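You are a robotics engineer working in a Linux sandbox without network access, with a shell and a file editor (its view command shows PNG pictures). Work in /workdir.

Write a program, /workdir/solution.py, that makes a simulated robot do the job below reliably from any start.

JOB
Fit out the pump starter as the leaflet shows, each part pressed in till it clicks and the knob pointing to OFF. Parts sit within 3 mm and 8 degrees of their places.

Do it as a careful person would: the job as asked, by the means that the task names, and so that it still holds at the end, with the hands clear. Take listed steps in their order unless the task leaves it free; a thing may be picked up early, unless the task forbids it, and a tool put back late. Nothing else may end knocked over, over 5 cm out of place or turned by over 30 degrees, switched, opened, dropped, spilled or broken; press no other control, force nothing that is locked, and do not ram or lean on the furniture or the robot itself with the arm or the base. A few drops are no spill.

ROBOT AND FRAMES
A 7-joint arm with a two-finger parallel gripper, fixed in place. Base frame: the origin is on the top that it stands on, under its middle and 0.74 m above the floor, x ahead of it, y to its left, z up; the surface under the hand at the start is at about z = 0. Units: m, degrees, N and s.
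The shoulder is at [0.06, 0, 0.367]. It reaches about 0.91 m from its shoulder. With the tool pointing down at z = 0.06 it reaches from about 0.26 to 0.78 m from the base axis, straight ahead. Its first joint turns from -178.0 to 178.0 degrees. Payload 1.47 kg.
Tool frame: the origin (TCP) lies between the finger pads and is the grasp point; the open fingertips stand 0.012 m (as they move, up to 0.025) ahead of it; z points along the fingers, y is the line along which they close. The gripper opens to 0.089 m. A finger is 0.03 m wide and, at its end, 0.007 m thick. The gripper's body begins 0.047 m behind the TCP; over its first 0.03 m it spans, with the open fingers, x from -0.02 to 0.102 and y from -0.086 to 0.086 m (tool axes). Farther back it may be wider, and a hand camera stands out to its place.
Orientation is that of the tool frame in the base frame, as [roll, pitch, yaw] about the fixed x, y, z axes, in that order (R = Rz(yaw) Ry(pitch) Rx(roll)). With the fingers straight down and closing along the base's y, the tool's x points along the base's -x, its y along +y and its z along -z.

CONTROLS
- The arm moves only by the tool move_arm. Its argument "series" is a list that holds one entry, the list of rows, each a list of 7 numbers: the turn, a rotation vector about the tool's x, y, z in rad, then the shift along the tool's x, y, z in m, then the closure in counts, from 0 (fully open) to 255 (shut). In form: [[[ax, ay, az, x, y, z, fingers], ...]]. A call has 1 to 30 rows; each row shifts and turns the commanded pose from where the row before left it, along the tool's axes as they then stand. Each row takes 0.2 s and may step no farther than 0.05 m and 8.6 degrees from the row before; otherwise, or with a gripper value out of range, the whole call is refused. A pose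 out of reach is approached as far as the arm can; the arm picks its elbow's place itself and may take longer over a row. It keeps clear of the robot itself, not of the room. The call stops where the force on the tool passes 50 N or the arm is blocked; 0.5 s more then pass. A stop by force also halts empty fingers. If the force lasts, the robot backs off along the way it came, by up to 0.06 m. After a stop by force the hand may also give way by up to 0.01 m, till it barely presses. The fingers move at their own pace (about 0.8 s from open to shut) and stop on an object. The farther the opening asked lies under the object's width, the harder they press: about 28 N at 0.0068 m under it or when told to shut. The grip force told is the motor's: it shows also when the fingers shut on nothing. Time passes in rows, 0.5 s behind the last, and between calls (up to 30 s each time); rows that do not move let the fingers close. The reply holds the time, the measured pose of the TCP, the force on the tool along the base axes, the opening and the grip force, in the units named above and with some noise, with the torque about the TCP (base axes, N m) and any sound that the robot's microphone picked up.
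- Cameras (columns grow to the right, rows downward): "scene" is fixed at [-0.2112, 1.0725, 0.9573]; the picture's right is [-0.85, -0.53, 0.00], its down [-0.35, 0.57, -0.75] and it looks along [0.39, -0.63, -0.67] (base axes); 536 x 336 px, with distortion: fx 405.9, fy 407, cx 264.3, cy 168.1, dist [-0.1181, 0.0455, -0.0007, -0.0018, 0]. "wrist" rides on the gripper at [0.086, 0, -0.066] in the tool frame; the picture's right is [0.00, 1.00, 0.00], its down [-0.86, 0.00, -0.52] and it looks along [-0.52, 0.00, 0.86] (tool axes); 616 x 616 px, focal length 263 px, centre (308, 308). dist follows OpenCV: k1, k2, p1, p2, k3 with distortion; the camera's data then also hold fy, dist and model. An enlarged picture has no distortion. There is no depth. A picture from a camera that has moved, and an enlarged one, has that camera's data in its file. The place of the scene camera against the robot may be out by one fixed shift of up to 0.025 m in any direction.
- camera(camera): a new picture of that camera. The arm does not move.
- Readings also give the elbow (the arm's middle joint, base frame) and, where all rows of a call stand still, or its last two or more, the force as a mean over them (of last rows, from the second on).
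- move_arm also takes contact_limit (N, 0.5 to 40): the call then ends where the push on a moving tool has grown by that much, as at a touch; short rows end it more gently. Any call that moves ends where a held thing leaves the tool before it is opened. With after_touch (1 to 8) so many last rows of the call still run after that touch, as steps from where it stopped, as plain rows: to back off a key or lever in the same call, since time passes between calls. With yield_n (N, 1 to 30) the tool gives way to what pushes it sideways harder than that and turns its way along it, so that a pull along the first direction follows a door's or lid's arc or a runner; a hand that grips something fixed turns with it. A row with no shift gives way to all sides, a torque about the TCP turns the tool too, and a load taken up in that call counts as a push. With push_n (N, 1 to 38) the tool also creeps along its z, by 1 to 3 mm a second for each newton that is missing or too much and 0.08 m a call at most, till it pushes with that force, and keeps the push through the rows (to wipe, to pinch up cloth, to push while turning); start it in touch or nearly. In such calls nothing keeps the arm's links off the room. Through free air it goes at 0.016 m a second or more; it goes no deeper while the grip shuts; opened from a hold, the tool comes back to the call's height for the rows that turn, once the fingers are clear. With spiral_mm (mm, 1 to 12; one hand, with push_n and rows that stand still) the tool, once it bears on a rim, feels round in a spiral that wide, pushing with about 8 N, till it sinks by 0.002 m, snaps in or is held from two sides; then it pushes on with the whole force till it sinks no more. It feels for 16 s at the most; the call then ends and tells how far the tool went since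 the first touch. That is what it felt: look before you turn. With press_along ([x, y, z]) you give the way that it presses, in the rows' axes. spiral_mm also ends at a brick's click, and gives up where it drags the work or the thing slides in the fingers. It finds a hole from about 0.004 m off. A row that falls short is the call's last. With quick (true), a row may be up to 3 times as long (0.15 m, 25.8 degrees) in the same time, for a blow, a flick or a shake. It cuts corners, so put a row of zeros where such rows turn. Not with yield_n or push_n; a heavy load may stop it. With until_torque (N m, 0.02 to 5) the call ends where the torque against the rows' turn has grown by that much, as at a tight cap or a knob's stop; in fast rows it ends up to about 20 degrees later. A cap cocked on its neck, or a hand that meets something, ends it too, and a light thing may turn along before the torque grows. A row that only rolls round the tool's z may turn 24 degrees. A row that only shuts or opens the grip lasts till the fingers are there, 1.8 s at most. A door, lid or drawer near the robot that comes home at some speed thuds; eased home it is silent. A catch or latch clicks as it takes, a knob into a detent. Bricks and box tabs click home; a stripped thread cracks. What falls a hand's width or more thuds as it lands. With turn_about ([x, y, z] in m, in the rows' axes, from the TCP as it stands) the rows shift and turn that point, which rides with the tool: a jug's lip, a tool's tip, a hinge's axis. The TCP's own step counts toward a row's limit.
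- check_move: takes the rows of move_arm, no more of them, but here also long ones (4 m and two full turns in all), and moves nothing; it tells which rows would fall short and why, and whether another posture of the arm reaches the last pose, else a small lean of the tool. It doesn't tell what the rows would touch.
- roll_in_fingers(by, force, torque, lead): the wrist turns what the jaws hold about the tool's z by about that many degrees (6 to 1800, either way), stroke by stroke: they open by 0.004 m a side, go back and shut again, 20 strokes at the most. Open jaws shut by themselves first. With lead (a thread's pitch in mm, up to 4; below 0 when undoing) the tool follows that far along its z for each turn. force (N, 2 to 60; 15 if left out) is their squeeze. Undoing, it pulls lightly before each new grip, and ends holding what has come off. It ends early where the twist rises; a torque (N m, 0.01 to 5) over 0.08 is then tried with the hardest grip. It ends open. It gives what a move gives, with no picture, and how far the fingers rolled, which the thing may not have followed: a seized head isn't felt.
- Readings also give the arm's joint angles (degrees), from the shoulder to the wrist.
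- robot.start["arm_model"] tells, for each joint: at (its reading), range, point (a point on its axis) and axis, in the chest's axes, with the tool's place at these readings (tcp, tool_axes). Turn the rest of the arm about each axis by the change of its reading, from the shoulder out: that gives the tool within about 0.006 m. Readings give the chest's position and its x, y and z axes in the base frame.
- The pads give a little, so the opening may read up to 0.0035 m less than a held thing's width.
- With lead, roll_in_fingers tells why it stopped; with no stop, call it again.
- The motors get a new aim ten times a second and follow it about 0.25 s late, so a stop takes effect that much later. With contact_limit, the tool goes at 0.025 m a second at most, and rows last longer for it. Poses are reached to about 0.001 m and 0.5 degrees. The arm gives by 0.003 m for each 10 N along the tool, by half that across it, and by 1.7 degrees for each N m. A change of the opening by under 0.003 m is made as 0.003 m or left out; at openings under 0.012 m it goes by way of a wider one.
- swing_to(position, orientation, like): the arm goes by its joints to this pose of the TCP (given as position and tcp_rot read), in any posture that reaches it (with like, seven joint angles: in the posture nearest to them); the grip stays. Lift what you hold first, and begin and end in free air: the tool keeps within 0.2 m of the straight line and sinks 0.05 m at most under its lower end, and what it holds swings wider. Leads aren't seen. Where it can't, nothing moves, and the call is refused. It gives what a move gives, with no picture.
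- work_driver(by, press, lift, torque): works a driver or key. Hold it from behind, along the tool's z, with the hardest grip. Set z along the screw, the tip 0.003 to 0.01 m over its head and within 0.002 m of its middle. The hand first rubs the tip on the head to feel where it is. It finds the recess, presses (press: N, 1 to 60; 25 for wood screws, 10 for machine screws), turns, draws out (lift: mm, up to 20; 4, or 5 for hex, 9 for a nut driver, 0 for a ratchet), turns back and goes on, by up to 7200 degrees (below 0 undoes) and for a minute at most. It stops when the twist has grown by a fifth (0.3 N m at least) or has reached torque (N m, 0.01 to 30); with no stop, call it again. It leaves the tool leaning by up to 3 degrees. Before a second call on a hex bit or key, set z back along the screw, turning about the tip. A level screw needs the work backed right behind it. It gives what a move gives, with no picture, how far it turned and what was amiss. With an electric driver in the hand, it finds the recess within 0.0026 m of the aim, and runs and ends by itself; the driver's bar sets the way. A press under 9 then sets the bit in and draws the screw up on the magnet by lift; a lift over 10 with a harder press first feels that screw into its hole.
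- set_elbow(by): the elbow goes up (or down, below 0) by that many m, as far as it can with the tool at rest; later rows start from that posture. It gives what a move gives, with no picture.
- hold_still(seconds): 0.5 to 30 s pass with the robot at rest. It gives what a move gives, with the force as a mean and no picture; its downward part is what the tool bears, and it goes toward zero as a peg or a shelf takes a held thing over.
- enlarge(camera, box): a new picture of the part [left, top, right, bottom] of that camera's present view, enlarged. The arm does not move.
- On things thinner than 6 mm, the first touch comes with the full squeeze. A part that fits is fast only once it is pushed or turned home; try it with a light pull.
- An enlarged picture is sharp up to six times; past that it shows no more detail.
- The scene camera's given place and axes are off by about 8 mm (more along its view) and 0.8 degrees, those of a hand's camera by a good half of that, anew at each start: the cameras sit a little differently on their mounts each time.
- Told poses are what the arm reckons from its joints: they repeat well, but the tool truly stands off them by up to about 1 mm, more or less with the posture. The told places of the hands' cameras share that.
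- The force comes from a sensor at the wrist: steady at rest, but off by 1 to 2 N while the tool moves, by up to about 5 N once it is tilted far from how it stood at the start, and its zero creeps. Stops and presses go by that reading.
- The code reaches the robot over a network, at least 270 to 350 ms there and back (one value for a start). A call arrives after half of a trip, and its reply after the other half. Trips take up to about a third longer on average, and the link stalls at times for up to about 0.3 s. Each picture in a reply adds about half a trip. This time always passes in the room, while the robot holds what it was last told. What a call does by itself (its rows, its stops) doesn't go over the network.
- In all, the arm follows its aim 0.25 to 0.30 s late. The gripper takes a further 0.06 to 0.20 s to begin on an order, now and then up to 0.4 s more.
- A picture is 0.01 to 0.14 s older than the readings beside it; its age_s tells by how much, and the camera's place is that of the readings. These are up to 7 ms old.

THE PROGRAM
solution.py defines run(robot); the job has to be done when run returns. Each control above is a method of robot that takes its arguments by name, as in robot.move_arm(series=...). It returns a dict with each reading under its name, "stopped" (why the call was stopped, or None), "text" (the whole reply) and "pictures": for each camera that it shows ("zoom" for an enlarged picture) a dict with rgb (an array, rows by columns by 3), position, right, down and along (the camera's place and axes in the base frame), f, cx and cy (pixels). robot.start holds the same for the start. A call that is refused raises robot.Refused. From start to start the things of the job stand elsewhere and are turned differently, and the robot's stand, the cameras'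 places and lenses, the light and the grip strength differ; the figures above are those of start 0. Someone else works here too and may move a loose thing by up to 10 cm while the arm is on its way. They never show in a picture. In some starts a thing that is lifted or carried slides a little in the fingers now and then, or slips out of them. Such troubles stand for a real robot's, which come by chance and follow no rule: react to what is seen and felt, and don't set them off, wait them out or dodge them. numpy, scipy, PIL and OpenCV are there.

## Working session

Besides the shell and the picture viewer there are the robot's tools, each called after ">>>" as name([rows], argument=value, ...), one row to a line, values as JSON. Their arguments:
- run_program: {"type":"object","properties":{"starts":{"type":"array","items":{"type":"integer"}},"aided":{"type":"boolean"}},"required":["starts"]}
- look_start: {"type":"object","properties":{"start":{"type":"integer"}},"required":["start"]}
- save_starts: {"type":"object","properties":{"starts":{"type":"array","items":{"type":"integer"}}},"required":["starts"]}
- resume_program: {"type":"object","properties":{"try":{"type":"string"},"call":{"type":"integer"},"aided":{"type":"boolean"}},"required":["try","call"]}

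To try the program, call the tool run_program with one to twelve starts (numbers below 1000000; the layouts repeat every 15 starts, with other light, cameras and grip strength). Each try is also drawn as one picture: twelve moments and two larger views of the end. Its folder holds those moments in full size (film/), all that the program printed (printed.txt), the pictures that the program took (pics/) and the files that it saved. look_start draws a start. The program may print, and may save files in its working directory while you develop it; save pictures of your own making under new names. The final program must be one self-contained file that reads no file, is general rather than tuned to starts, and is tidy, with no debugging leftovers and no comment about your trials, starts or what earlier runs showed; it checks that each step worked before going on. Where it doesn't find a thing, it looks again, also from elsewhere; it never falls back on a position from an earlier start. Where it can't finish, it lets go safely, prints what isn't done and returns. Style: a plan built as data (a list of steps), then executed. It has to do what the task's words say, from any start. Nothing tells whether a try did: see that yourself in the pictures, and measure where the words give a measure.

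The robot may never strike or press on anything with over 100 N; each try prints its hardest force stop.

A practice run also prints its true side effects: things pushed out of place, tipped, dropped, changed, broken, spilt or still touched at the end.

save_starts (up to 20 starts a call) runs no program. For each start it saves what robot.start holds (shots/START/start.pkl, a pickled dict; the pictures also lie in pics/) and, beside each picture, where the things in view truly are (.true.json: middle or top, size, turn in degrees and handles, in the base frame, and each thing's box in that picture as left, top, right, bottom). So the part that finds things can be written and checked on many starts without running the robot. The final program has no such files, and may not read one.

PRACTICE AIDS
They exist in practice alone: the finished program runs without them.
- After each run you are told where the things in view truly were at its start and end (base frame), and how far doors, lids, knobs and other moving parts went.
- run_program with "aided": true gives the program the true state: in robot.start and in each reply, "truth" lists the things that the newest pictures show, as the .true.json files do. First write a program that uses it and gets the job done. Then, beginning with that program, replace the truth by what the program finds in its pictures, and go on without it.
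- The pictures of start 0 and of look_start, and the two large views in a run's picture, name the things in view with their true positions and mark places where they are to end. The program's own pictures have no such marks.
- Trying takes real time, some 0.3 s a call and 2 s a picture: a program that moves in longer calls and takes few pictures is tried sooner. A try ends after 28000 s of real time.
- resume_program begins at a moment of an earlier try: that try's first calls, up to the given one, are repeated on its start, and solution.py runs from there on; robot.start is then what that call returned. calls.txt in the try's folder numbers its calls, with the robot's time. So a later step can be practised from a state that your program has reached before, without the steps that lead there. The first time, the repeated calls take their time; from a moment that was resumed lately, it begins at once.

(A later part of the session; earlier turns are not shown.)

```bash
cd /workdir/src; cat d_view.py e_find.py
```

```text
# ---------------------------------------------------------------------------------------------
# Pictures and the fitting of shapes to their edges
# ---------------------------------------------------------------------------------------------

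class View:
    """A picture with its camera. Screens are (shape, pose) pairs that stand in the way."""

    def __init__(self, picture, mount=np.zeros(6), screens=()):
        self.rgb = np.ascontiguousarray(picture["rgb"])
        self.f = picture["f"]
        self.centre = np.array([picture["cx"], picture["cy"]]) - 0.5
        if picture.get("dist") is not None:
            plain = np.array([[self.f, 0, self.centre[0]], [0, self.f, self.centre[1]], [0, 0, 1]])
            lens = plain.copy()
            lens[1, 1] = picture.get("fy", self.f)
            self.rgb = cv2.undistort(self.rgb, lens, np.array(picture["dist"], float), None, plain)
        axes = np.column_stack([picture[k] for k in ("right", "down", "along")])
        self.told = pose(picture["position"], Rotation.from_matrix(axes).as_matrix())
        self.size = np.array(self.rgb.shape[1::-1])
        self.screens = list(screens)
        self.remount(mount)
        light = np.log(cv2.GaussianBlur(self.rgb.astype(np.float32), (0, 0), 0.7) + 25)
        self.tones = light @ np.float32([[0.33, 0.9, -0.45], [0.34, -0.9, -0.45], [0.33, 0, 0.9]])

    def remount(self, mount):
        """Correct the told camera pose by a step in the camera's own axes."""
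        self.frame = self.told @ pose(mount[:3], turn_by(mount[3:]))
        self.eye = self.frame[:3, 3]

    def project(self, points):
        local = (points - self.eye) @ self.frame[:3, :3]
        return local[..., :2] / np.maximum(local[..., 2:], 1e-3) * self.f + self.centre

    def on_level(self, pixels, z):
        """Where the rays of these pixels meet the level plane at height z."""
        flat = (np.asarray(pixels, float) - self.centre) / self.f
        rays = np.concatenate([flat, np.ones_like(flat[..., :1])], -1) @ self.frame[:3, :3].T
        return self.eye + rays * (z - self.eye[2]) / np.minimum(rays[..., 2:], -1e-3)

    def scale_at(self, point):
        """Pixels per metre."""
        return self.f / max((point - self.eye) @ self.frame[:3, 2], 0.02)

    def holds(self, pixels, border=0):
        return ((pixels >= border) & (pixels <= self.size - 1 - border)).all(-1)

    def fill(self, mask, solid, frame, value=1):
        """Paint a solid's silhouette into a mask of the picture's size."""
        corners = carry(frame, solid.corners)
        ahead = (corners - self.eye) @ self.frame[:3, 2] > 0.015
        if not ahead.all():
            edges = carry(frame, solid.edges)
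            a, b = ((edges - self.eye) @ self.frame[:3, 2] - 0.015).T
            cut = a * b < 0
            crossings = edges[cut, 0] + (edges[cut, 1] - edges[cut, 0]) * (a[cut] / (a - b)[cut])[:, None]
            corners = np.vstack([corners[ahead], crossings])
        if len(corners) > 2:
            hull = cv2.convexHull(self.project(corners).astype(np.float32))
            cv2.fillConvexPoly(mask, (hull * 8).round().astype(np.int32), value, shift=3)

    def silhouettes(self, things):
        mask = np.zeros(self.rgb.shape[:2], np.uint8)
        for shape, frame in things:
            for solid in shape.solids:
                self.fill(mask, solid, frame)
        return mask

    def cropped(self, point, half_width, scale):
        """A small square view round a point, with that many pixels per metre there."""
        zoom, side = scale / self.scale_at(point), int(2 * half_width * scale)
        corner = self.project(point) * zoom - (side - 1) / 2
        warp = np.c_[zoom * np.eye(2), -corner]
        crop = copy.copy(self)
        crop.rgb = cv2.warpAffine(cv2.GaussianBlur(self.rgb, (0, 0), max(0.4 / zoom, 0.3)), warp, (side, side))
        crop.f, crop.centre, crop.size = self.f * zoom, self.centre * zoom - corner, np.array([side, side])
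        crop.tones = None
        return crop

    def screened(self, points):
        hidden = np.zeros(len(points), bool)
        for shape, frame in self.screens:
            back = inverse(frame)
            hidden |= shape.hides(carry(back, points), carry(back, self.eye), grow=0.8 * MM)
        return hidden


class EdgeMatch:
    """The steps of colour that a view shows across a shape's expected contour."""
    CHOICES = 3

    def __init__(self, view, shape, frame, reach):
        scale = view.scale_at(carry(frame, shape.middle))
        spacing = max(3 / scale, shape.radius / 32)
        points, along = shape.contour(carry(inverse(frame), view.eye), spacing)
        world = carry(frame, points)
        pixels = view.project(world)
        tangent = view.project(carry(frame, points + along * 1e-4)) - pixels
        speed = np.linalg.norm(tangent, axis=1)
        keep = view.holds(pixels, 4) & (speed > 0.2e-4 * scale) & ~view.screened(world)
        self.view, self.scale, self.points, self.pixels = view, scale, points[keep], pixels[keep]
        self.seen = keep.mean() if len(keep) else 0
        tangent = tangent[keep] / speed[keep, None]
        self.normals = tangent[:, ::-1] * [1, -1]
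        self.offsets = self.strength = np.zeros((0, self.CHOICES))
        if keep.any():
            self.scan(tangent, max(3, int(reach * scale + 1)))

    def scan(self, tangent, half):
        across = np.arange(-half - 2, half + 3)
        grid = (self.pixels[:, None, None] + self.normals[:, None, None] * across[:, None]
                + tangent[:, None, None] * np.array([-1.5, 0, 1.5])[:, None, None]).astype(np.float32)
        strips = cv2.remap(self.view.tones, grid.reshape(len(grid), -1, 2), None, cv2.INTER_LINEAR,
                           borderMode=cv2.BORDER_REPLICATE).reshape(len(grid), 3, -1, 3).mean(1)
        slope = np.linalg.norm(strips[:, 2:] - strips[:, :-2], axis=2)
        before, here, after = slope[:, :-2], slope[:, 1:-1], slope[:, 2:]
        peaks = np.where((here > before) & (here >= after) & (here > 0.035), here, 0)
        place = across[2:-2] + 0.5 * (after - before) / np.maximum(2 * here - before - after, 1e-6)
        best = np.argsort(-peaks, axis=1)[:, :self.CHOICES]
        self.offsets = np.take_along_axis(place, best, 1)
        peaks = np.take_along_axis(peaks, best, 1)
        self.strength = np.minimum(peaks / 0.12, 1) * peaks / np.maximum(peaks[:, :1], 1e-6)

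    def moved(self, frame):
        """How far the contour has moved across itself at this pose, in pixels."""
        return ((self.view.project(carry(frame, self.points)) - self.pixels) * self.normals).sum(1)

    def misses(self, frame, tolerance):
        """For each point: the way to its likeliest step (m) and the trust in that step."""
        ways = (self.offsets - self.moved(frame)[:, None]) / self.scale
        trust = self.strength / (1 + (ways / max(tolerance, 0.7 / self.scale)) ** 2) ** 2
        k = trust.argmax(1)[:, None]
        return np.take_along_axis(ways, k, 1)[:, 0], np.take_along_axis(trust, k, 1)[:, 0]

    def slopes(self, frame):
        """How the contour moves (m) with a step of the thing, and with a step of the camera."""
        camera = self.view.frame[:3, :3]
        world = carry(frame, self.points)
        local = (world - self.view.eye) @ camera
        pull = np.c_[self.normals, -(self.normals * local[:, :2]).sum(1) / local[:, 2]]
        pull *= self.view.f / self.scale / local[:, 2:]
        outer = pull @ camera.T
        return np.c_[outer, np.cross(world - frame[:3, 3], outer)], -np.c_[pull, np.cross(local, pull)]


@dataclass
class Fit:
    frame: np.ndarray
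    agreement: float  # the share of the visible contour that lies on an edge of the pictures
    seen: float  # the share of the contour that is in view
    mount: np.ndarray = None


EDGE_NOISE = 0.5 * MM


def fit_edges(shape, frame, views, leeway, reaches_mm=(5, 2.5, 1.2, 0.7), expected=None, axes=np.eye(3),
              mount=None):
    """Move the shape till its contour lies on the views' edges.

    leeway is how far the pose may lie from the expected one, along the given axes. Given a mount,
    the correction of the camera's place on the hand is fitted too.
    """
    expected = frame if expected is None else expected
    n = 6 if mount is None else 12
    basis = np.eye(12)
    basis[:3, :3] = basis[3:6, 3:6] = axes
    stiffness = (basis @ np.diag(1 / np.r_[leeway, spread(6, 0.6)] ** 2) @ basis.T)[:n, :n]
    for reach in np.array(reaches_mm) * MM:
        matches = [EdgeMatch(view, shape, frame, reach) for view in views]
        for tolerance in reach * np.array([1, 0.7, 0.5, 0.35, 0.3]):
            off = np.r_[step_between(expected, frame), () if mount is None else mount]
            normal, pull = stiffness.copy(), -stiffness @ off
            normal[3:6, 3:6] += 1e8 * shape.round * np.outer(frame[:3, 2], frame[:3, 2])
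            for match in matches:
                ways, trust = match.misses(frame, tolerance)
                slopes = np.hstack(match.slopes(frame))[:, :n]
                weight = trust / (EDGE_NOISE ** 2 + (1.5 / match.scale) ** 2)
                normal += slopes.T @ (slopes * weight[:, None])
                pull += slopes.T @ (ways * weight)
            step = np.linalg.solve(normal, pull)
            frame = nudged(frame, step[:6])
            if mount is not None:
                mount = mount + step[6:]
                for view in views:
                    view.remount(mount)
    on_edge = []
    for match in matches:
        ways, trust = match.misses(frame, 0.5 * MM)
        on_edge.append((np.abs(ways) < 0.25 * MM + 0.7 / match.scale) & (trust > 0.1))
    on_edge = np.concatenate(on_edge)
    return Fit(frame, on_edge.mean() if len(on_edge) > 15 else 0.0, max(m.seen for m in matches), mount)


# ---------------------------------------------------------------------------------------------
# Finding things by their colours, which are judged against the bench's own
# ---------------------------------------------------------------------------------------------

ON_BENCH = spread([6, 6, 0.7], [0.7, 0.7, 12])
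PAINT_WEIGHTS = {"gold": 2.0, "red": 2.0}
UNSEEN = 0.7  # what a point that is out of view counts for


def ramp(value, low, high):
    return np.clip((value - low) / (high - low), 0, 1)


def log_colour(rgb):
    return np.log(rgb.astype(np.float32) + 8)


def bench_colour(rgb, guess=None):
    """The bench's colour in a picture: near the guess, or else the warmest widespread tint."""
    light = log_colour(cv2.blur(rgb, (3, 3))[::2, ::2]).reshape(-1, 3)
    light = light[(light.mean(1) > math.log(70)) & (light.max(1) < math.log(258))]
    if len(light) < 50:
        return guess
    tint = light - light.mean(1, keepdims=True)
    if guess is None:
        order = np.argsort(tint[:, 0] - tint[:, 2])
        guess = np.median(light[order[int(0.7 * len(order)):int(0.95 * len(order))]], 0)
    colour = guess
    for _ in range(2):
        near = np.linalg.norm(tint - (colour - colour.mean()), axis=1) < 0.05
        if near.mean() < 0.04:
            break
        colour = np.median(light[near], 0)
    return colour


def paint_maps(rgb, bench):
    """For each paint, how much each pixel looks like it (0 to 1)."""
    light = log_colour(rgb) - bench.astype(np.float32)
    rg, gb = light[..., 0] - light[..., 1], light[..., 1] - light[..., 2]
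    warmth, bright = rg + gb, light.mean(-1)
    dull = ramp(np.abs(rg - gb), 0.26, 0.16) * ramp(warmth, -0.65, -0.5)
    grey = dull * ramp(warmth, -0.09, -0.17)
    valid = rgb.any(-1)
    maps = {
        "red": ramp(rg, 0.2, 0.35) * ramp(rg - 1.6 * gb, 0, 0.15),
        "orange": ramp(warmth, 0.13, 0.25) * ramp(rg - 0.2 * gb, -0.03, 0.04) * ramp(rg - 1.6 * gb, 0.15, 0),
        "yellow": ramp(gb, 0.17, 0.3) * ramp(rg - 0.2 * gb, 0.05, -0.03) * ramp(rg, -0.35, -0.22),
        "gold": ramp(gb, 0.12, 0.25) * ramp(rg - 0.45 * gb, 0.05, -0.03) * ramp(rg, -0.35, -0.2),
        "green": ramp(gb - rg, 0.18, 0.34) * ramp(rg, -0.17, -0.28),
        "blue": ramp(gb, -0.22, -0.35) * ramp(warmth, -0.5, -0.65),
        "grey": grey,
        "white": np.maximum(grey * ramp(bright, -0.3, -0.05),
                            dull * ramp(bright - 2 * warmth, 0.4, 0.55) * ramp(bright, 0.1, 0.2)),
        "black": np.maximum(grey * ramp(bright, 0.05, -0.2),
                            dull * ramp(bright + 4 * warmth, -0.9, -1.3) * ramp(bright, -0.4, -0.7)),
        "bench": ramp(np.abs(warmth), 0.17, 0.1) * ramp(np.abs(rg - gb), 0.2, 0.12) * ramp(bright, -1.3, -0.9)
        * ramp(bright, 0.42, 0.3),
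    }
    return {name: (m * valid).astype(np.float32) for name, m in maps.items()}


class Grid:
    """A level raster over the arm's reach; rows run along y, columns along x."""
    CORNER, SIZE = np.array([-0.3, -0.85]), np.array([1.35, 1.7])

    def __init__(self, pitch):
        self.pitch = pitch
        self.shape = tuple((self.SIZE[::-1] / pitch).astype(int))
        self.xy = np.moveaxis(np.indices(self.shape)[::-1], 0, -1) * pitch + self.CORNER

    def cells(self, xy):
        index = np.round((np.asarray(xy)[..., :2] - self.CORNER) / self.pitch).astype(int)
        return np.clip(index[..., 1], 0, self.shape[0] - 1), np.clip(index[..., 0], 0, self.shape[1] - 1)

    def rectify(self, view, z, hidden=()):
        """The view as if all it shows lay at height z; black where it shows nothing of that level."""
        rgb = np.maximum(view.rgb, 1) * (view.silhouettes([*view.screens, *hidden]) == 0)[..., None]
        points = np.dstack([self.xy, np.full(self.shape, z)])
        pixels = view.project(points).astype(np.float32)
        steep = view.eye[2] - z > 0.42 * np.linalg.norm(points - view.eye, axis=2)
        whole = cv2.remap(rgb.any(2).astype(np.float32), pixels, None, cv2.INTER_LINEAR) > 0.99
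        return cv2.remap(rgb, pixels, None, cv2.INTER_LINEAR) * (steep & whole)[..., None]


def best_placement(maps, grid, pattern, headings):
    """Where a pattern of (map, weight, points in mm) matches the maps best: (score, pose)."""
    rows, columns = np.nonzero(sum(maps[name] for name, _, _ in pattern) > 0)
    if not len(rows):
        return 0.0, np.eye(4)
    window = np.s_[rows.min():rows.max() + 1, columns.min():columns.max() + 1]
    height, width = grid.xy[window].shape[:2]
    pad = int(max(np.linalg.norm(points, axis=1).max() for _, _, points in pattern) * MM / grid.pitch) + 2
    padded = {name: np.pad(maps[name][window], pad) for name, _, _ in pattern}
    best = (-np.inf, None)
    for a in headings:
        rot, total = turn(Z, a), np.zeros((height, width), np.float32)
        for name, weight, points in pattern:
            for dx, dy in np.round(np.array(points) @ rot[:2, :2].T * MM / grid.pitch).astype(int) + pad:
                cv2.scaleAdd(padded[name][dy:dy + height, dx:dx + width], weight / len(points), total, total)
        if total.max() > best[0]:
            cell = np.unravel_index(total.argmax(), total.shape)
            best = (float(total.max()), pose([*grid.xy[window][cell], 0], rot))
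    return best


def ring_points(size, count):
    corners = rectangle(size, 0)[:, :2]
    return np.vstack([np.linspace(a, b, count, endpoint=False) for a, b in zip(corners, np.roll(corners, -1, 0))])


def spot_starter(view, bench):
    """The starter's rough pose, from the pattern of its sockets."""
    grid = Grid(3 * MM)
    maps = paint_maps(grid.rectify(view, 0.02), bench)
    maps = {name: cv2.GaussianBlur(m, (0, 0), 1) for name, m in maps.items()}
    pattern = [(paint, 0.2, [np.add(at, d) for d in ((-7, 0), (7, 0), (0, -13), (0, 13))])
               for paint, at in LINKS_AT.items()]
    pattern += [("green", 0.15, ring_points((20, 16), 1) + TRIP_AT),
                ("black", 0.15, [np.add(at, (0, d)) for at, _, _ in CUPS.values() for d in (-14, 14)] + FUSES_AT),
                ("grey", 0.1, ring_points((200, 120), 3))]
    return best_placement(maps, grid, pattern, range(0, 360, 4))


def spot_cover(view, bench, hidden):
    """The cover's rough pose, from its grey frame and handle and its two labels."""
    grid = Grid(2.5 * MM)
    rgb = grid.rectify(view, 0.063, hidden)
    maps = paint_maps(rgb, bench)
    light = log_colour(rgb).mean(2)
    spots = cv2.morphologyEx(light, cv2.MORPH_TOPHAT, np.ones((9, 9))) * (maps["white"] > 0.3)
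    maps["label"] = cv2.dilate(ramp(spots, 0.1, 0.3), np.ones((3, 3)))
    maps["frame"] = cv2.dilate(maps["grey"], np.ones((2, 2)))
    maps = {name: cv2.GaussianBlur(maps[name], (0, 0), 0.8) for name in ("label", "frame", "bench")}
    pattern = [("frame", 0.5, ring_points((234, 144), 6)), ("bench", 0.25, ring_points((256, 166), 4)),
               ("label", 0.25, [np.add(at, (d, 0)) for _, at in (OFF_LABEL, ON_LABEL) for d in (-6, 6)])]
    return best_placement(maps, grid, pattern, range(0, 360, 3))


def spot_leaflet(view, bench, starter):
    """The leaflet's pose behind the starter: its paper begins along a line on the bench."""
    maps = paint_maps(view.rgb, bench)
    seen = view.silhouettes(view.screens) == 0
    paper, wood = (cv2.blur(np.where(seen, maps[name], np.float32(UNSEEN)), (3, 3)) for name in ("white", "bench"))
    foot = np.linspace(-0.2, 0.2, 15)
    inside = [(x, 0.006, 0) for x in foot] + [(x, y, 0) for x in (-0.204, 0.204) for y in (0.03, 0.06, 0.09)]
    outside = [(x, y, 0) for x in (-0.22, 0.22) for y in (0, 0.02, 0.04)]
    inside = np.array(inside) @ LEAFLET_SLOPE.T
    outside = np.vstack([np.array(outside) @ LEAFLET_SLOPE.T, [(x, -0.008, 0) for x in foot]])
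    offsets = np.array([(x, y, 0) for x in np.arange(-0.25, 0.25, 0.005) for y in np.arange(0.08, 0.36, 0.004)])
    places = carry(starter, offsets)
    best = (-np.inf, None)
    for a in np.arange(-30, 30.1, 1.5):
        rot = starter[:3, :3] @ turn(Z, a)
        score = sum(cv2.remap(m, view.project(places[:, None] + points @ rot.T).astype(np.float32), None,
                              cv2.INTER_LINEAR, borderValue=UNSEEN).mean(1) / 2
                    for m, points in ((paper, inside), (wood, outside)))
        if score.max() > best[0]:
            best = (float(score.max()), pose(places[score.argmax()], rot))
    return best


def backdrop(leaflet):
    """The leaflet and the wall behind it, which need not be quite square to it."""
    return [(LEAFLET, leaflet @ pose(rot=LEAFLET_SLOPE))] + [
        (WALL, leaflet @ pose([0, WALL_BEHIND_LEAFLET, 0], turn(Z, a))) for a in (-6, 6)]


def patches_of(kind, maps, grid):
    """The places of the patches of colour that could be a part of this kind, likeliest first."""
    mask = (maps[kind.paint] > 0.5).astype(np.uint8)
    if kind.paint in ("black", "white"):
        mask = cv2.morphologyEx(mask, cv2.MORPH_CLOSE, np.ones((3, 3)))
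        mask = cv2.morphologyEx(mask, cv2.MORPH_OPEN, np.ones((5, 5)))
    _, _, stats, middles = cv2.connectedComponentsWithStats(mask)
    areas = stats[:, cv2.CC_STAT_AREA] * (grid.pitch / MM) ** 2
    lengths = stats[:, 2:4].max(1) * grid.pitch
    good = [k for k in range(1, len(areas))
            if kind.patch[0] < areas[k] < kind.patch[1] and lengths[k] < 3.2 * kind.shape.radius]
    good.sort(key=lambda k: abs(math.log(areas[k] ** 2 / kind.patch[0] / kind.patch[1])))
    return [np.r_[middles[k] * grid.pitch + grid.CORNER, 0.015] for k in good]


def changes(view, earlier, point, half_width):
    """A crop of a view, and how much each of its pixels differs from an earlier view from that place."""
    crop, before = (v.cropped(point, half_width, 1 / MM) for v in (view, earlier))
    shift = log_colour(crop.rgb) - log_colour(before.rgb)
    shift -= np.median(shift, (0, 1))
    light = shift.mean(2, keepdims=True)
    amount = 0.5 * np.abs(light[..., 0]) + 2 * np.linalg.norm(shift - light, axis=2)
    changed = cv2.morphologyEx(ramp(amount, 0.08, 0.2), cv2.MORPH_OPEN, np.ones((3, 3)))
    return crop, cv2.morphologyEx(changed, cv2.MORPH_CLOSE, np.ones((5, 5))) * before.rgb.any(2) * crop.rgb.any(2)


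class PaintMatch:
    """Compares drawings of a shape with the colours round a place, at a pixel to the millimetre.

    The shape stands out against the bench or, given an earlier view, against what that showed.
    """

    def __init__(self, view, shape, point, bench, earlier=None):
        half_width = shape.radius * 1.15 + 0.02
        self.shape, self.crop = shape, view.cropped(point, half_width, 1 / MM)
        maps = paint_maps(self.crop.rgb, bench if earlier else bench_colour(self.crop.rgb, bench))
        self.seen = self.crop.rgb.any(2) & (self.crop.silhouettes(() if earlier else view.screens) == 0)
        self.paints = sorted({s.paint for s in shape.solids})
        self.evidence = []
        for paint in self.paints:
            like = np.maximum(maps[paint], 0.5 * maps["grey"]) if len(self.paints) == 1 else maps[paint]
            weight = 1 if len(self.paints) == 1 or paint == shape.solids[0].paint else PAINT_WEIGHTS.get(paint, 1)
            if earlier:
                evidence = changes(view, earlier, point, half_width)[1] * (like * weight + 0.6) - 0.5
            else:
                evidence = like * (weight + 0.5) - 0.5 - 0.3 * maps["bench"]
            self.evidence.append((evidence * self.seen).astype(np.float32))

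    def draw(self, frame):
        """The pieces are stacked along the shape's z, so they are painted from the far end."""
        eye = carry(inverse(frame), self.crop.eye)[2]
        labels = np.zeros(self.seen.shape, np.uint8)
        for solid in sorted(self.shape.solids, key=lambda s: -np.abs(eye - np.clip(
                eye, s.corners[:, 2].min(), s.corners[:, 2].max()))):
            self.crop.fill(labels, solid, frame, self.paints.index(solid.paint) + 1)
        return labels

    def score(self, frame):
        """The area (mm^2) that agrees less the area that does not, and its share of the drawing."""
        labels = self.draw(frame)
        total = sum(float(e[labels == k + 1].sum()) for k, e in enumerate(self.evidence))
        return total, total / max(((labels > 0) & self.seen).sum(), 1)

    def slide(self, frame):
        """The best score that level shifts of this pose get, and the shifted pose."""
        labels = self.draw(frame)
        x, y, w, h = cv2.boundingRect(labels)
        if not w:
            return -np.inf, frame
        scores = sum(cv2.matchTemplate(e, (labels[y:y + h, x:x + w] == k + 1).astype(np.float32), cv2.TM_CCORR)
                     for k, e in enumerate(self.evidence))
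        _, best, _, corner = cv2.minMaxLoc(scores)
        middle = carry(frame, self.shape.middle)
        moved = self.crop.on_level(self.crop.project(middle) + np.subtract(corner, (x, y)), middle[2])
        return best, shifted(frame, moved - middle)


def resting(shape, rot, xy, level=0.0):
    """The pose in which the shape, turned so, lies on a level with its middle over xy."""
    return pose([*(xy[:2] - (rot @ shape.middle)[:2]), level - (shape.corners @ rot.T)[:, 2].min()], rot)


def afloat(shape, frame):
    """The pose, raised if it has the shape sunk into the bench."""
    return raised(frame, max(-shape.lowest(frame), 0))


def lettering_up(kind, view, frame):
    """The pose of a capacitor, turned end for end if its lettering is at the lower end."""
    radius, height = kind.shape.high[0], kind.shape.high[2]
    eye = carry(inverse(frame), view.eye)
    around = math.atan2(eye[1], eye[0]) + np.radians(np.arange(-70, 71, 2))
    z = np.arange(0.08 * height, 0.92 * height, 0.4 * MM)
    skin = np.stack(np.broadcast_arrays(radius * np.cos(around)[:, None], radius * np.sin(around)[:, None], z), -1)
    world = carry(frame, skin)
    tones = cv2.remap(view.tones[..., 0], view.project(world).astype(np.float32), None, cv2.INTER_LINEAR)
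    seen = ~view.screened(world.reshape(-1, 3)).reshape(tones.shape) & view.holds(view.project(world))
    strokes = ramp(np.abs(tones[:, 2:] - tones[:, :-2]), 0.05, 0.2) * (seen[:, 2:] & seen[:, :-2])
    lower, upper = (half.mean() for half in np.array_split(strokes, 2, axis=1))
    return frame if upper >= lower else frame @ pose([0, 0, height], turn(Y, 180))


def find_part(kind, view, near, bench, level=0.0, leeway=ON_BENCH):
    """The pose of a part that rests near a place: its Fit and the share of colour that agrees."""
    match = PaintMatch(view, kind.shape, near, bench)
    tried = []
    for rest in kind.rests:
        symmetric = kind.shape.round or (len(kind.alike) > 1 and abs(rest[2, 2]) > 0.9)
        headings = [0] if kind.shape.round and abs(rest[2, 2]) > 0.9 else range(0, 180 if symmetric else 360, 10)
        tried += [match.slide(resting(kind.shape, turn(Z, a) @ rest, near, level)) for a in headings]
    tried.sort(key=lambda t: -t[0])
    starts = []
    for score, frame in tried:
        if len(starts) < 5 and score > 0.6 * tried[0][0] and all(gap_between(frame, f)[1] > 25 for f in starts):
            starts.append(frame)
    best = (-np.inf, None, 0.0)
    for frame in starts:
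        fit = fit_edges(kind.shape, frame, [view], leeway, (3, 1.5, 0.8))
        area, share = match.score(fit.frame)
        merit = area * (0.5 + fit.agreement)
        if merit > best[0]:
            best = (merit, fit, share)
    _, fit, share = best
    if fit and kind.lettered:
        fit.frame = lettering_up(kind, view, fit.frame)
    return fit, share


def spot_change(views, earlier, starter):
    """The middle of what has newly come to lie on the starter, if anything has."""
    marks = np.mgrid[-0.17:0.17:0.004, -0.125:0.125:0.004, 0.006:0.12:0.004]
    points, votes = carry(starter, np.moveaxis(marks, 0, -1).reshape(len(marks[0]), -1, 3)), []
    for view, before in zip(views, earlier):
        crop, changed = changes(view, before, starter[:3, 3] + 0.03 * Z, 0.2)
        votes.append(cv2.remap(cv2.GaussianBlur(changed, (0, 0), 6), crop.project(points).astype(np.float32), None,
                               cv2.INTER_LINEAR))
    score = (np.mean(votes, 0) + np.min(votes, 0)) / 2
    best = points[np.unravel_index(score.argmax(), score.shape)]
    core = (score > 0.7 * score.max()) & (np.linalg.norm(points - best, axis=2) < 0.045)
    return points[core].mean(0) if score.max() > 0.25 else None


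def find_tumbled(kind, views, earlier, middle, bench):
    """The Fit of a part that lies any way up round that point, from views from several sides."""
    shape = kind.shape
    matches = [PaintMatch(view, shape, middle, bench, before) for view, before in zip(views, earlier)]

    def posed(x):
        return pose(x[:3], turn_by(x[3:])) @ pose(-shape.middle)

    def rated(x):
        return sum(match.score(posed(x))[0] for match in matches), x

    turns = Rotation.from_quat(RANDOM.normal(size=(200 if shape.round else 900, 4))).as_rotvec()
    guesses = [rated(np.r_[middle, rotvec]) for rotvec in turns]
    for keep, shift, swing in ((30, 3, 12), (15, 2, 8), (8, 1.5, 5)):
        guesses = sorted(guesses, key=lambda guess: -guess[0])[:keep]
        for _ in range(25):
            guesses = [max(guess, rated(guess[1] + RANDOM.normal(0, 0.6 * spread(shift, swing))), key=lambda g: g[0])
                       for guess in guesses]
    fits = [fit_edges(shape, posed(x), views, spread(5, 15), (3, 2, 1.2, 0.7)) for _, x in guesses]
    fit = max(fits, key=lambda f: sum(match.score(f.frame)[0] for match in matches) * f.agreement)
    if shape.round:
        fit.frame = fit.frame @ pose(rot=turn(Z, heading(fit.frame[2, :3]) - 90))
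    if kind.lettered:
        fit.frame = lettering_up(kind, views[0], fit.frame)
    return fit
```

```bash
cd /workdir/src; cat f_arm.py h_hand.py i_scout.py
```

```text
# ---------------------------------------------------------------------------------------------
# The arm's geometry
# ---------------------------------------------------------------------------------------------

DOWN = np.diag([-1.0, 1, -1])
SHOULDER = np.array([0.06, 0, 0.367])
OPENINGS = np.array([0, 8.1, 16, 26, 36.7, 46.8, 67.5, 88.8]) * MM
CLOSURES = [255, 230, 210, 180, 150, 120, 60, 0]
TIP_LEADS = np.array([24.6, 25, 25.2, 25.1, 24.5, 23.4, 19.2, 12]) * MM
PAD_HALF, PAD_LENGTH = 15 * MM, 42 * MM


def tip_lead(opening):
    """How far the fingertips stand ahead of the TCP."""
    return float(np.interp(opening, OPENINGS, TIP_LEADS))


def finger_shape(opening):
    side, tip = opening / MM / 2, tip_lead(opening) / MM
    sections = ((tip, 0, 7), (tip - 22, 0, 11), (tip - 42, 0, 18), (tip - 60, 0, 22))
    return Shape([Solid([(x, s * (side + y), z) for z, *ys in sections for y in ys for x in (-15, 15)])
                  for s in (-1, 1)] + [block((44, 2 * side + 90), (-70, tip - 56))])


def hand_balls(opening):
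    """Balls (x, y, z, radius) that fill the hand, in the tool's frame; the fingers come first."""
    side, tip = opening / MM / 2, tip_lead(opening) / MM
    balls = [(x * (15 - r), s * (side + r), tip - back, r)
             for back, r, across in ((2.5, 3.5, 5), (9, 4, 4), (17, 5, 3), (27, 6, 3), (38, 8, 2))
             for x in np.linspace(-1, 1, across) for s in (-1, 1)]
    balls += [(0, s * (side + out), z, r) for s in (-1, 1)
              for out, z, r in ((10, tip - 53, 14), (18, tip - 68, 15), (28, -68, 16))]
    balls += [(0, y, -68, 23) for y in (-32, 0, 32)] + [(0, y, -97, 32) for y in (-24, 24)]
    balls += [(0, y, -128, 38) for y in (-16, 16)] + [(-38, y, z, 20) for y in (-14, 14) for z in (-100, -120)]
    balls += [(86, 0, -66, 21), (68, 0, -88, 10), (52, 0, -104, 10), (0, 0, -165, 52), (0, 0, -205, 48)]
    return np.array(balls) * MM


FINGER_BALLS = 34


class Chain:
    """Forward and inverse kinematics, for many postures at a time."""

    def __init__(self, start):
        model, chest = start["arm_model"], np.array(start["chest position"])
        self.zero = np.radians(model["at"])
        self.points = np.array(model["point"]) + chest
        self.axes = np.array([unit(np.array(a)) for a in model["axis"]])
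        self.tool = reply_pose(start)
        low, high = (np.array(model["range"]) + [4, -4]).T
        self.low = np.radians(np.maximum(low, [-180, -60, -70, 12, -180, -180, -180]))
        self.high = np.radians(np.minimum(high, [180, 180, 70, 180, 180, 180, 180]))
        self.skews = np.array([np.cross(np.eye(3), a) for a in self.axes])

    def forward(self, q):
        """Tool poses, and each joint's point and axis."""
        n = len(q)
        rot, place = np.tile(np.eye(3), (n, 1, 1)), np.zeros((n, 3))
        points, axes = np.empty((n, 7, 3)), np.empty((n, 7, 3))
        for j, skew in enumerate(self.skews):
            points[:, j], axes[:, j] = rot @ self.points[j] + place, rot @ self.axes[j]
            a = (q[:, j] - self.zero[j])[:, None, None]
            rot = rot @ (np.eye(3) + np.sin(a) * skew + (1 - np.cos(a)) * (skew @ skew))
            place = points[:, j] - rot @ self.points[j]
        tools = np.tile(np.eye(4), (n, 1, 1))
        tools[:, :3, :3], tools[:, :3, 3] = rot @ self.tool[:3, :3], rot @ self.tool[:3, 3] + place
        return tools, points, axes

    def seeds(self, goals):
        """Elbow-up postures near the goals, with the last joint turned to suit."""
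        wrist = goals[:, :3, 3] - 0.2 * goals[:, :3, 2] - SHOULDER
        far = np.hypot(wrist[:, 0], wrist[:, 1])
        q = np.zeros((len(goals), 7))
        q[:, 0] = np.arctan2(wrist[:, 1], wrist[:, 0])
        q[:, 1] = np.interp(far, [0.2, 0.5, 0.7], [0.1, 0.6, 1.2])
        q[:, 3] = np.interp(far, [0.2, 0.5, 0.7], [2.5, 1.8, 0.9])
        q[:, 5] = np.pi - q[:, 1] - q[:, 3]
        tools = self.forward(q)[0]
        rest = tools[:, :3, :3].transpose(0, 2, 1) @ goals[:, :3, :3]
        q[:, 6] = np.arctan2(rest[:, 1, 0] - rest[:, 0, 1], rest[:, 0, 0] + rest[:, 1, 1])
        return q

    def solve(self, goals, q=None, rounds=40):
        """Postures for the goals, with the elbow kept up, and whether each reaches its goal."""
        goals = np.asarray(goals)
        q = np.clip(self.seeds(goals) if q is None else np.broadcast_to(q, (len(goals), 7)), self.low, self.high)
        for k in range(rounds + 1):
            tools, points, axes = self.forward(q)
            twist = Rotation.from_matrix(goals[:, :3, :3] @ tools[:, :3, :3].transpose(0, 2, 1)).as_rotvec()
            miss = np.c_[goals[:, :3, 3] - tools[:, :3, 3], 0.25 * twist]
            if k == rounds:
                return q, np.linalg.norm(miss, axis=1) < 0.7 * MM
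            slopes = np.concatenate([np.cross(axes, tools[:, None, :3, 3] - points), 0.25 * axes], 2)
            wish = np.zeros_like(q)
            if k < rounds - 8:
                wish[:, 2], wish[:, 4] = -0.4 * q[:, 2], -0.05 * q[:, 4]
            for _ in range(2):
                rest = miss - (wish[:, None] @ slopes)[:, 0]
                normal = slopes.transpose(0, 2, 1) @ slopes + 2e-4 * np.eye(6)
                step = wish + (slopes @ np.linalg.solve(normal, rest[..., None]))[..., 0]
                slopes = slopes * np.where(step > 0, q < self.high, q > self.low)[..., None]
            step *= 0.35 / np.maximum(np.abs(step).max(1, keepdims=True), 0.35)
            q = np.clip(q + step, self.low, self.high)

    def arm_balls(self, q):
        """Balls along the forearm and the wrist."""
        tools, points, _ = self.forward(q)
        elbow, wrist, last = points[:, 3], points[:, 5], points[:, 6]
        parts = [(elbow + t * (wrist - elbow), 0.075) for t in (0, 0.25, 0.5, 0.75, 1)]
        parts += [(last - 0.097 * tools[:, :3, 2], 0.058)]
        return np.stack([np.c_[p, np.full(len(q), r)] for p, r in parts], 1)


def reply_pose(reply):
    return pose(reply["position"], Rotation.from_euler("xyz", reply["tcp_rot"], degrees=True).as_matrix())


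def tool_axes(closing, lean, up=Z):
    """The tool closing along a level axis; a lean above 0 (degrees) raises the camera."""
    return turn(closing, lean) @ np.column_stack([np.cross(closing, -up), closing, -up])


# ---------------------------------------------------------------------------------------------
# The robot
# ---------------------------------------------------------------------------------------------

class Hand:
    """The robot's controls in terms of poses, with its latest readings.

    Rows count from the commanded pose, which is kept in aim; tool is the measured one.
    """
    GIVE = 0.5 * MM  # how far the aim is moved for each newton of sideways force

    def __init__(self, robot):
        self.robot, self.chain = robot, Chain(robot.start)
        self.closure, self.clicks = 0, 0
        self.mount, self.offset = np.zeros(6), np.zeros(3)
        self.note(robot.start)
        self.aim = self.tool
        self.lens = View(robot.start["pictures"]["wrist"])
        self.camera = inverse(self.tool) @ self.lens.told

    def note(self, reply):
        self.tool, self.posture = reply_pose(reply), np.radians(reply["joint angles"])
        self.opening, self.force = reply["gripper_width"], np.array(reply["force"])
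        self.stopped = reply["stopped"]
        self.clicks += any(line.startswith("heard") and ("snap" in line or "click" in line)
                           for line in reply["text"].lower().splitlines())

    def call(self, control, **arguments):
        self.note(getattr(self.robot, control)(**arguments))

    def run_rows(self, rows, **options):
        """Whether the rows ran to their end."""
        for k in range(0, len(rows), 30):
            self.call("move_arm", series=[[[*map(float, row), self.closure] for row in rows[k:k + 30]]], **options)
            if self.stopped:
                self.aim = self.tool
                return False
        return True

    def command(self, goal, pace, **options):
        """Take the aim straight to a pose in rows of that length; whether nothing stopped the tool."""
        far, angle = gap_between(self.aim, goal)
        count, step = int(max(far / pace, angle / 5)) + 1, step_between(self.aim, goal)
        poses = [nudged(self.aim, step * k / count) for k in range(count + 1)]
        steps = [inverse(a) @ b for a, b in zip(poses, poses[1:])]
        self.aim = goal
        return self.run_rows([[*turn_of(s[:3, :3]), *s[:3, 3]] for s in steps], **options)

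    def glide(self, goal, pace=0.015, **options):
        """A command that ends in free air, where the tool shows what the aim truly is."""
        done = self.command(goal, pace, **options)
        far, angle = gap_between(self.aim, self.tool)
        self.aim = nudged(self.aim, step_between(self.aim, self.tool) * (0.5 if far < 1.5 * MM and angle < 1 else 1))
        return done

    def settle(self, goal, within=0.4 * MM):
        """Go to a nearby pose and take out what is left of the way, as seen from above."""
        for k in range(4):
            if k:
                self.glide(raised(goal, 2.5 * MM), 0.005)
            self.glide(goal, 0.005)
            if np.linalg.norm((self.tool - goal)[:2, 3]) < within and gap_between(self.tool, goal)[1] < 0.6:
                return

    def push(self, depth, force):
        """Press on by a step, giving way to the sideways share of the force on the tool."""
        sideways = unit(force[:2]) * np.clip(np.linalg.norm(force[:2]) - 0.6, 0, 6)
        return self.command(shifted(self.aim, [*self.GIVE * sideways, -depth]), 0.005)

    def relax(self):
        """Stop pressing: take the aim back to where the tool is."""
        self.command(self.tool, 0.005)

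    def swing(self, posture):
        """Go by the joints to a posture, in legs short enough to keep to the planned path."""
        count = int(np.abs(posture - self.posture).max() / math.radians(50)) + 1
        legs = np.linspace(self.posture, posture, count + 1)[1:]
        for q, tool in zip(legs, self.chain.forward(legs)[0]):
            try:
                self.call("swing_to", position=tool[:3, 3].tolist(), like=np.degrees(q).tolist(),
                          orientation=Rotation.from_matrix(tool[:3, :3]).as_euler("xyz", degrees=True).tolist())
                self.aim = self.tool
            except self.robot.Refused:
                self.glide(tool, 0.03)
            if self.stopped or gap_between(self.tool, tool)[0] > 0.02:
                raise Setback(f"the arm stopped on its way ({self.stopped})")

    def set_fingers(self, opening):
        self.closure = int(round(np.interp(opening, OPENINGS, CLOSURES)))
        self.run_rows([np.zeros(6)])

    def lens_at(self, tool):
        """A view for working out what the hand camera would see with the tool there."""
        self.lens.told = tool @ self.camera
        self.lens.remount(self.mount)
        return self.lens

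    def look(self, point=None, half_width=0.0, screens=()):
        """The hand camera's view, enlarged round a point if one is given."""
        if point is None:
            picture = self.robot.camera(camera="wrist")["pictures"]["wrist"]
        else:
            lens = self.lens_at(self.tool)
            half = int(np.clip(half_width * lens.scale_at(point), 52, lens.size.min() / 2))
            u, v = np.clip(lens.project(point), half, lens.size - half).astype(int).tolist()
            box = [u - half, v - half, u + half, v + half]
            picture = self.robot.enlarge(camera="wrist", box=box)["pictures"]["zoom"]
        view = View({**picture, "position": picture["position"] - self.offset}, self.mount)
        view.tool = view.told @ inverse(self.camera)
        view.screens = [(finger_shape(self.opening), view.tool), *screens]
        return view

    def reconcile(self, tools, views):
        """Find the fixed shift between the told places of the camera and those of the tool."""
        slopes = np.vstack([np.c_[tool[:3, :3], np.eye(3)] for tool in tools] + [0.2 * np.eye(6)[3:]])
        misses = [(view.told - tool @ self.camera)[:3, 3] for tool, view in zip(tools, views)]
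        step = np.linalg.lstsq(slopes, np.r_[np.ravel(misses), 0, 0, 0], rcond=None)[0]
        self.camera, self.offset = shifted(self.camera, step[:3]), self.offset + step[3:]
        for view in views:
            view.told = shifted(view.told, -step[3:])


# ---------------------------------------------------------------------------------------------
# Looking round the bench
# ---------------------------------------------------------------------------------------------

ROUGHLY_LEVEL = spread([15, 15, 8], [1.5, 1.5, 5])
SCREWED_DOWN = spread([15, 15, 0.02], [0.02, 0.02, 3])


def solve_mount(views, frames):
    """The camera's correction and the one pose of a thing that best explain where each view saw it."""
    marks = rectangle((0.2, 0.14), 0)
    sightings = [inverse(view.frame) @ frame for view, frame in zip(views, frames)]

    def misses(x):
        mount, common = pose(x[:3], turn_by(x[3:6])), carry(nudged(frames[0], x[6:]), marks)
        seen = [carry(view.told @ mount @ s, marks) - common for view, s in zip(views, sightings)]
        return np.r_[np.ravel(seen), 0.05 * x[:3], common[:, 2]] / MM

    x = optimize.least_squares(misses, np.zeros(12), loss="soft_l1", x_scale=0.01).x
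    return x[:6], nudged(frames[0], x[6:])


class Scout:
    """Knows where things are, and looks for them."""

    def __init__(self, robot):
        self.hand, self.chart, self.parts = Hand(robot), Chart(), leaflet_parts()
        self.starter = self.leaflet = self.bench = None
        self.load, self.posts, self.last_views = np.zeros((0, 4)), [], []
        self.first_pictures = robot.start["pictures"]

    def things(self, but=None):
        known = [(STAND, np.eye(4))]
        if self.starter is not None:
            known += [(STARTER, self.starter), *backdrop(self.leaflet)]
        return known + [(p.kind.shape, p.frame) for p in self.parts if p.frame is not None and p is not but]

    def screens(self, but=None):
        """The known things that cannot be seen through."""
        return [(shape, frame) for shape, frame in self.things(but) if shape is not COVER]

    def navigator(self, but=None):
        return Navigator(self.hand.chain, Room(self.things(but), self.chart))

    def balls(self):
        return np.vstack([hand_balls(self.hand.opening), self.load])

    def go(self, posture, but=None):
        for waypoint in self.navigator(but).route(self.hand.posture, posture, self.balls()):
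            self.hand.swing(waypoint)

    def viewpoints(self, target, distance):
        """Postures to look at a place from, the handiest first."""
        found = self.navigator().viewpoints(self.hand.camera, target, distance, self.balls())
        return sorted(found, key=lambda v: v[2] + 0.3 * np.abs(v[1] - self.hand.posture).max())

    def go_and_face(self, target, distance):
        found = self.viewpoints(target, distance)
        if found:
            self.go(found[0][1])
        return bool(found)

    def spot_starter_in(self, view):
        bench = bench_colour(view.rgb, self.bench)
        score, frame = spot_starter(view, bench) if bench is not None else (0, None)
        if score > 0.6:
            self.starter, self.leaflet = frame, spot_leaflet(view, bench, frame)[1]
        return score > 0.6

    def sweep(self):
        """Views from the fixed camera and from a hand that is held high and close in."""
        yield View(self.first_pictures["scene"])
        yield self.hand.look()
        for swing in sorted(range(-90, 91, 45), key=lambda a: abs(math.radians(a) - self.hand.posture[0])):
            tucked = np.radians([swing, -35, 0, 125, 0, 60, 0])
            self.hand.swing(np.r_[self.hand.posture[0], tucked[1:]])
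            self.hand.swing(tucked)
            yield self.hand.look()
            yield View(self.hand.robot.camera(camera="scene")["pictures"]["scene"])

    def find_starter(self):
        for view in self.sweep():
            if self.spot_starter_in(view) and self.go_and_face(self.starter[:3, 3], 0.38):
                above = self.hand.look()
                behind = inverse(self.starter) @ self.leaflet
                if self.spot_starter_in(above):
                    self.leaflet = self.starter @ behind
                    self.bench = bench_colour(above.rgb)
                    return
        raise Setback("the starter is not to be seen")

    def fit_starter(self, view):
        rough = spot_starter(view, bench_colour(view.rgb, self.bench))[1]
        fits = [fit_edges(STARTER, shifted(rough, z * Z), [view], ROUGHLY_LEVEL, (7, 4, 2, 1, 0.7))
                for z in (-0.007, 0, 0.007)]
        return max(fits, key=lambda fit: fit.agreement)

    def calibration_postures(self, count):
        """Postures whose views of the starter tell most about the camera's place on the hand."""
        corners = carry(self.starter, rectangle((0.24, 0.15), 0))
        aims = carry(self.starter, [(0, 0, 0), (-0.16, 0, 0), (0.16, 0, 0), (0, -0.14, 0), (0, 0.1, 0)])
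        options = []
        for tool, posture, cost in itertools.chain(*[self.viewpoints(aim, 0.26) for aim in aims]):
            lens = self.hand.lens_at(tool)
            pixels = lens.project(corners)
            if cost < 1.2 and lens.holds(pixels, 5).all() and pixels[:, 1].max() < 0.63 * lens.size[1]:
                slopes = np.zeros((6, 9))
                slopes[:3, :3] = slopes[3:, 3:6] = lens.frame[:3, :3]
                slopes[:3, 3:6] = np.cross(lens.frame[:3, :3].T, self.starter[:3, 3] - lens.eye).T
                slopes[[0, 1, 5], [6, 7, 8]] = 1
                slopes /= spread(0.4, [0.5, 0.5, 0.1])[:, None]
                options.append((posture, cost, slopes.T @ slopes))
        known, chosen = np.diag(1 / np.r_[spread(6, 0.6), 0.02, 0.02, 0.1] ** 2), []
        while options and len(chosen) < count:
            best = options.pop(int(np.argmax([np.linalg.slogdet(known + gain)[1] - 0.5 * cost - 0.1 * abs(q[6])
                                              for q, cost, gain in options])))
            known = known + best[2]
            chosen.append(best[0])
        return sorted(chosen, key=lambda q: q[6] * -np.sign(self.hand.posture[6]))

    def calibrate(self):
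        """Find where the camera truly sits on the hand, and the starter, from views all round it."""
        tools, views, frames = [], [], []
        for posture in self.calibration_postures(8):
            self.go(posture)
            self.hand.call("hold_still", seconds=0.5)
            view = self.hand.look(self.starter[:3, 3], 0.17)
            fit = self.fit_starter(view)
            if fit.agreement > 0.5:
                tools.append(self.hand.tool)
                views.append(view)
                frames.append(fit.frame)
        if len(views) < 4:
            raise Setback("the starter does not show clearly enough")
        self.hand.reconcile(tools, views)
        mount, starter = solve_mount(views, frames)
        for view in views:
            view.remount(mount)
        level = pose([*starter[:2, 3], 0], turn(Z, heading(starter[:3, 0])))
        fit = fit_edges(STARTER, starter, views, SCREWED_DOWN, (2, 1.2, 0.7), level, mount=mount)
        if fit.agreement < 0.5:
            raise Setback("the views of the starter do not agree")
        self.leaflet = fit.frame @ inverse(self.starter) @ self.leaflet
        self.starter, self.hand.mount = fit.frame, fit.mount

    def find_leaflet(self):
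        for _ in range(3):
            self.go_and_face(self.leaflet[:3, 3] - 0.05 * self.leaflet[:3, 1], 0.38)
            view, before = self.hand.look(), self.leaflet
            score, self.leaflet = spot_leaflet(view, bench_colour(view.rgb, self.bench), self.starter)
            if score > 0.85 and gap_between(before, self.leaflet)[0] < 0.05:
                return

    def chart_view(self):
        view = self.hand.look()
        self.bench = bench_colour(view.rgb, self.bench)
        self.chart.update(view, self.bench, self.things())
        return view

    def examine(self, part, place):
        """Look closely at a place; the part's pose if it rests there."""
        kind = part.kind
        view = self.hand.look(place, kind.shape.radius + 0.035, self.screens(part))
        fit, share = find_part(kind, view, place, self.bench)
        if fit and fit.agreement > 0.55 and fit.seen > 0.7 and share > (0 if kind is FUSE_KIND else 0.15):
            return afloat(kind.shape, fit.frame)

    def examine_cover(self, rough, view=None):
        view = view or self.hand.look(carry(rough, COVER.middle), 0.17)
        fits = [fit_edges(COVER, rough @ pose(rot=half), [view], spread([15, 15, 0.7], [0.3, 0.3, 6]), (8, 4, 2, 1))
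                for half in HALF_TURNS]
        fit = max(fits, key=lambda f: f.agreement)
        if fit.agreement > 0.55 and fit.seen > 0.6:
            return fit.frame

    def scan(self):
        """Look closely at whatever in the present view could be a part that is missing."""
        view, grid = self.chart_view(), Grid(1.5 * MM)
        missing = sorted((p for p in self.parts if p.frame is None), key=lambda p: p.kind is not COVER_KIND)
        maps = None
        for part in missing:
            if part.kind is COVER_KIND:
                score, rough = spot_cover(view, self.bench, self.things())
                part.frame = self.examine_cover(rough) if score > 0.55 else None
            else:
                maps = maps or paint_maps(grid.rectify(view, 0.015, self.things()), self.bench)
                known = [(carry(p.frame, p.kind.shape.middle), p.kind.shape.radius) for p in self.parts
                         if p.frame is not None and p.kind is not COVER_KIND]
                places = [place for place in patches_of(part.kind, maps, grid)
                          if all(np.linalg.norm((place - at)[:2]) > 0.8 * radius for at, radius in known)
                          and np.linalg.norm(place[:2] - view.eye[:2]) < 1.1 * view.eye[2]]
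                part.frame = next((f for f in (self.examine(part, p) for p in places[:4]) if f is not None), None)
            if part.frame is not None:
                self.chart.explain(part.kind.shape, part.frame)

    def scan_at(self, station):
        if self.go_and_face(station, 0.36):
            self.scan()

    def stations(self, near):
        """Places from which the whole bench is seen, beginning with the given one."""
        lattice = [(x, y, 0) for x in np.arange(-0.5, 0.51, 0.25) for y in (-0.3, -0.1, 0.1)]
        stations = [s for s in carry(self.starter, lattice) if 0.2 < np.linalg.norm((s - SHOULDER)[:2]) < 0.9]
        return [near, *sorted(stations, key=lambda s: np.linalg.norm(s - near))]

    def choose_posts(self):
        """Three postures that show the whole starter: from above, and from two sides far apart."""
        middle, corners = self.starter[:3, 3] + 0.03 * Z, carry(self.starter, rectangle((0.26, 0.17), 0.03))
        options = []
        for tool, posture, cost in self.viewpoints(middle, 0.28):
            lens = self.hand.lens_at(tool)
            pixels = lens.project(corners)
            sight = unit(lens.eye - middle)
            if lens.holds(pixels, 5).all() and sight[2] > 0.7:
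                options.append((posture, cost + 4 * ramp(pixels[:, 1].max() / lens.size[1], 0.6, 1), sight))
        chosen = [min(options, key=lambda o: o[1] + angle_between(o[2], Z) / 10)]
        while len(chosen) < 3:
            chosen.append(min(options, key=lambda o: o[1] - min(angle_between(o[2], c[2]) for c in chosen) / 10))
        return [posture for posture, _, _ in chosen]

    def views_of_starter(self):
        self.posts, views = self.posts or self.choose_posts(), []
        self.hand.set_fingers(OPENINGS[-1])
        for posture in self.posts:
            self.go(posture)
            self.hand.call("hold_still", seconds=0.5)
            views.append(self.hand.look(self.starter[:3, 3] + 0.03 * Z, 0.17, self.screens()))
        return views

    def look_on_starter(self, part):
        """A part that has fallen on the starter shows as a change against the last views of it."""
        views = self.views_of_starter()
        middle = spot_change(views, self.last_views, self.starter)
        if middle is not None:
            fit = find_tumbled(part.kind, views, self.last_views, middle, self.bench)
            if fit.agreement > 0.5:
                part.frame = fit.frame
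                self.chart.explain(part.kind.shape, part.frame)

    def look_round(self, part):
        """Chart the bench round a part anew, from several sides."""
        middle = carry(part.frame, part.kind.shape.middle) * [1, 1, 0]
        for x, y in rectangle((0.16, 0.16), 0)[:, :2]:
            self.scan_at(middle + [x, y, 0])

    def survey(self):
        for station in self.stations(self.starter[:3, 3]):
            if any(part.frame is None for part in self.parts):
                self.scan_at(station)
        self.last_views = self.views_of_starter()

    def lose(self, part):
        part.lost_at, part.frame = carry(part.frame, part.kind.shape.middle) * [1, 1, 0], None
        part.in_socket = part.pressed = False

    def locate(self, part):
        """Take a fresh look at a loose part and at the bench round it, and search for it if need be."""
        if part.frame is not None:
            middle = carry(part.frame, part.kind.shape.middle)
            if not self.go_and_face(middle, 0.36):
                return
            self.chart_view()
            seen = self.examine_cover(part.frame) if part.kind is COVER_KIND else self.examine(part, middle)
            if seen is None:
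                self.lose(part)
            else:
                part.frame = seen
        stations = self.stations(self.starter[:3, 3] if part.lost_at is None else part.lost_at)
        looks = [partial(self.scan_at, station) for station in stations]
        looks.insert(1, partial(self.look_on_starter, part))
        for look in looks:
            if part.frame is None:
                look()
        if part.frame is None:
            raise Setback("it is not to be found")
```

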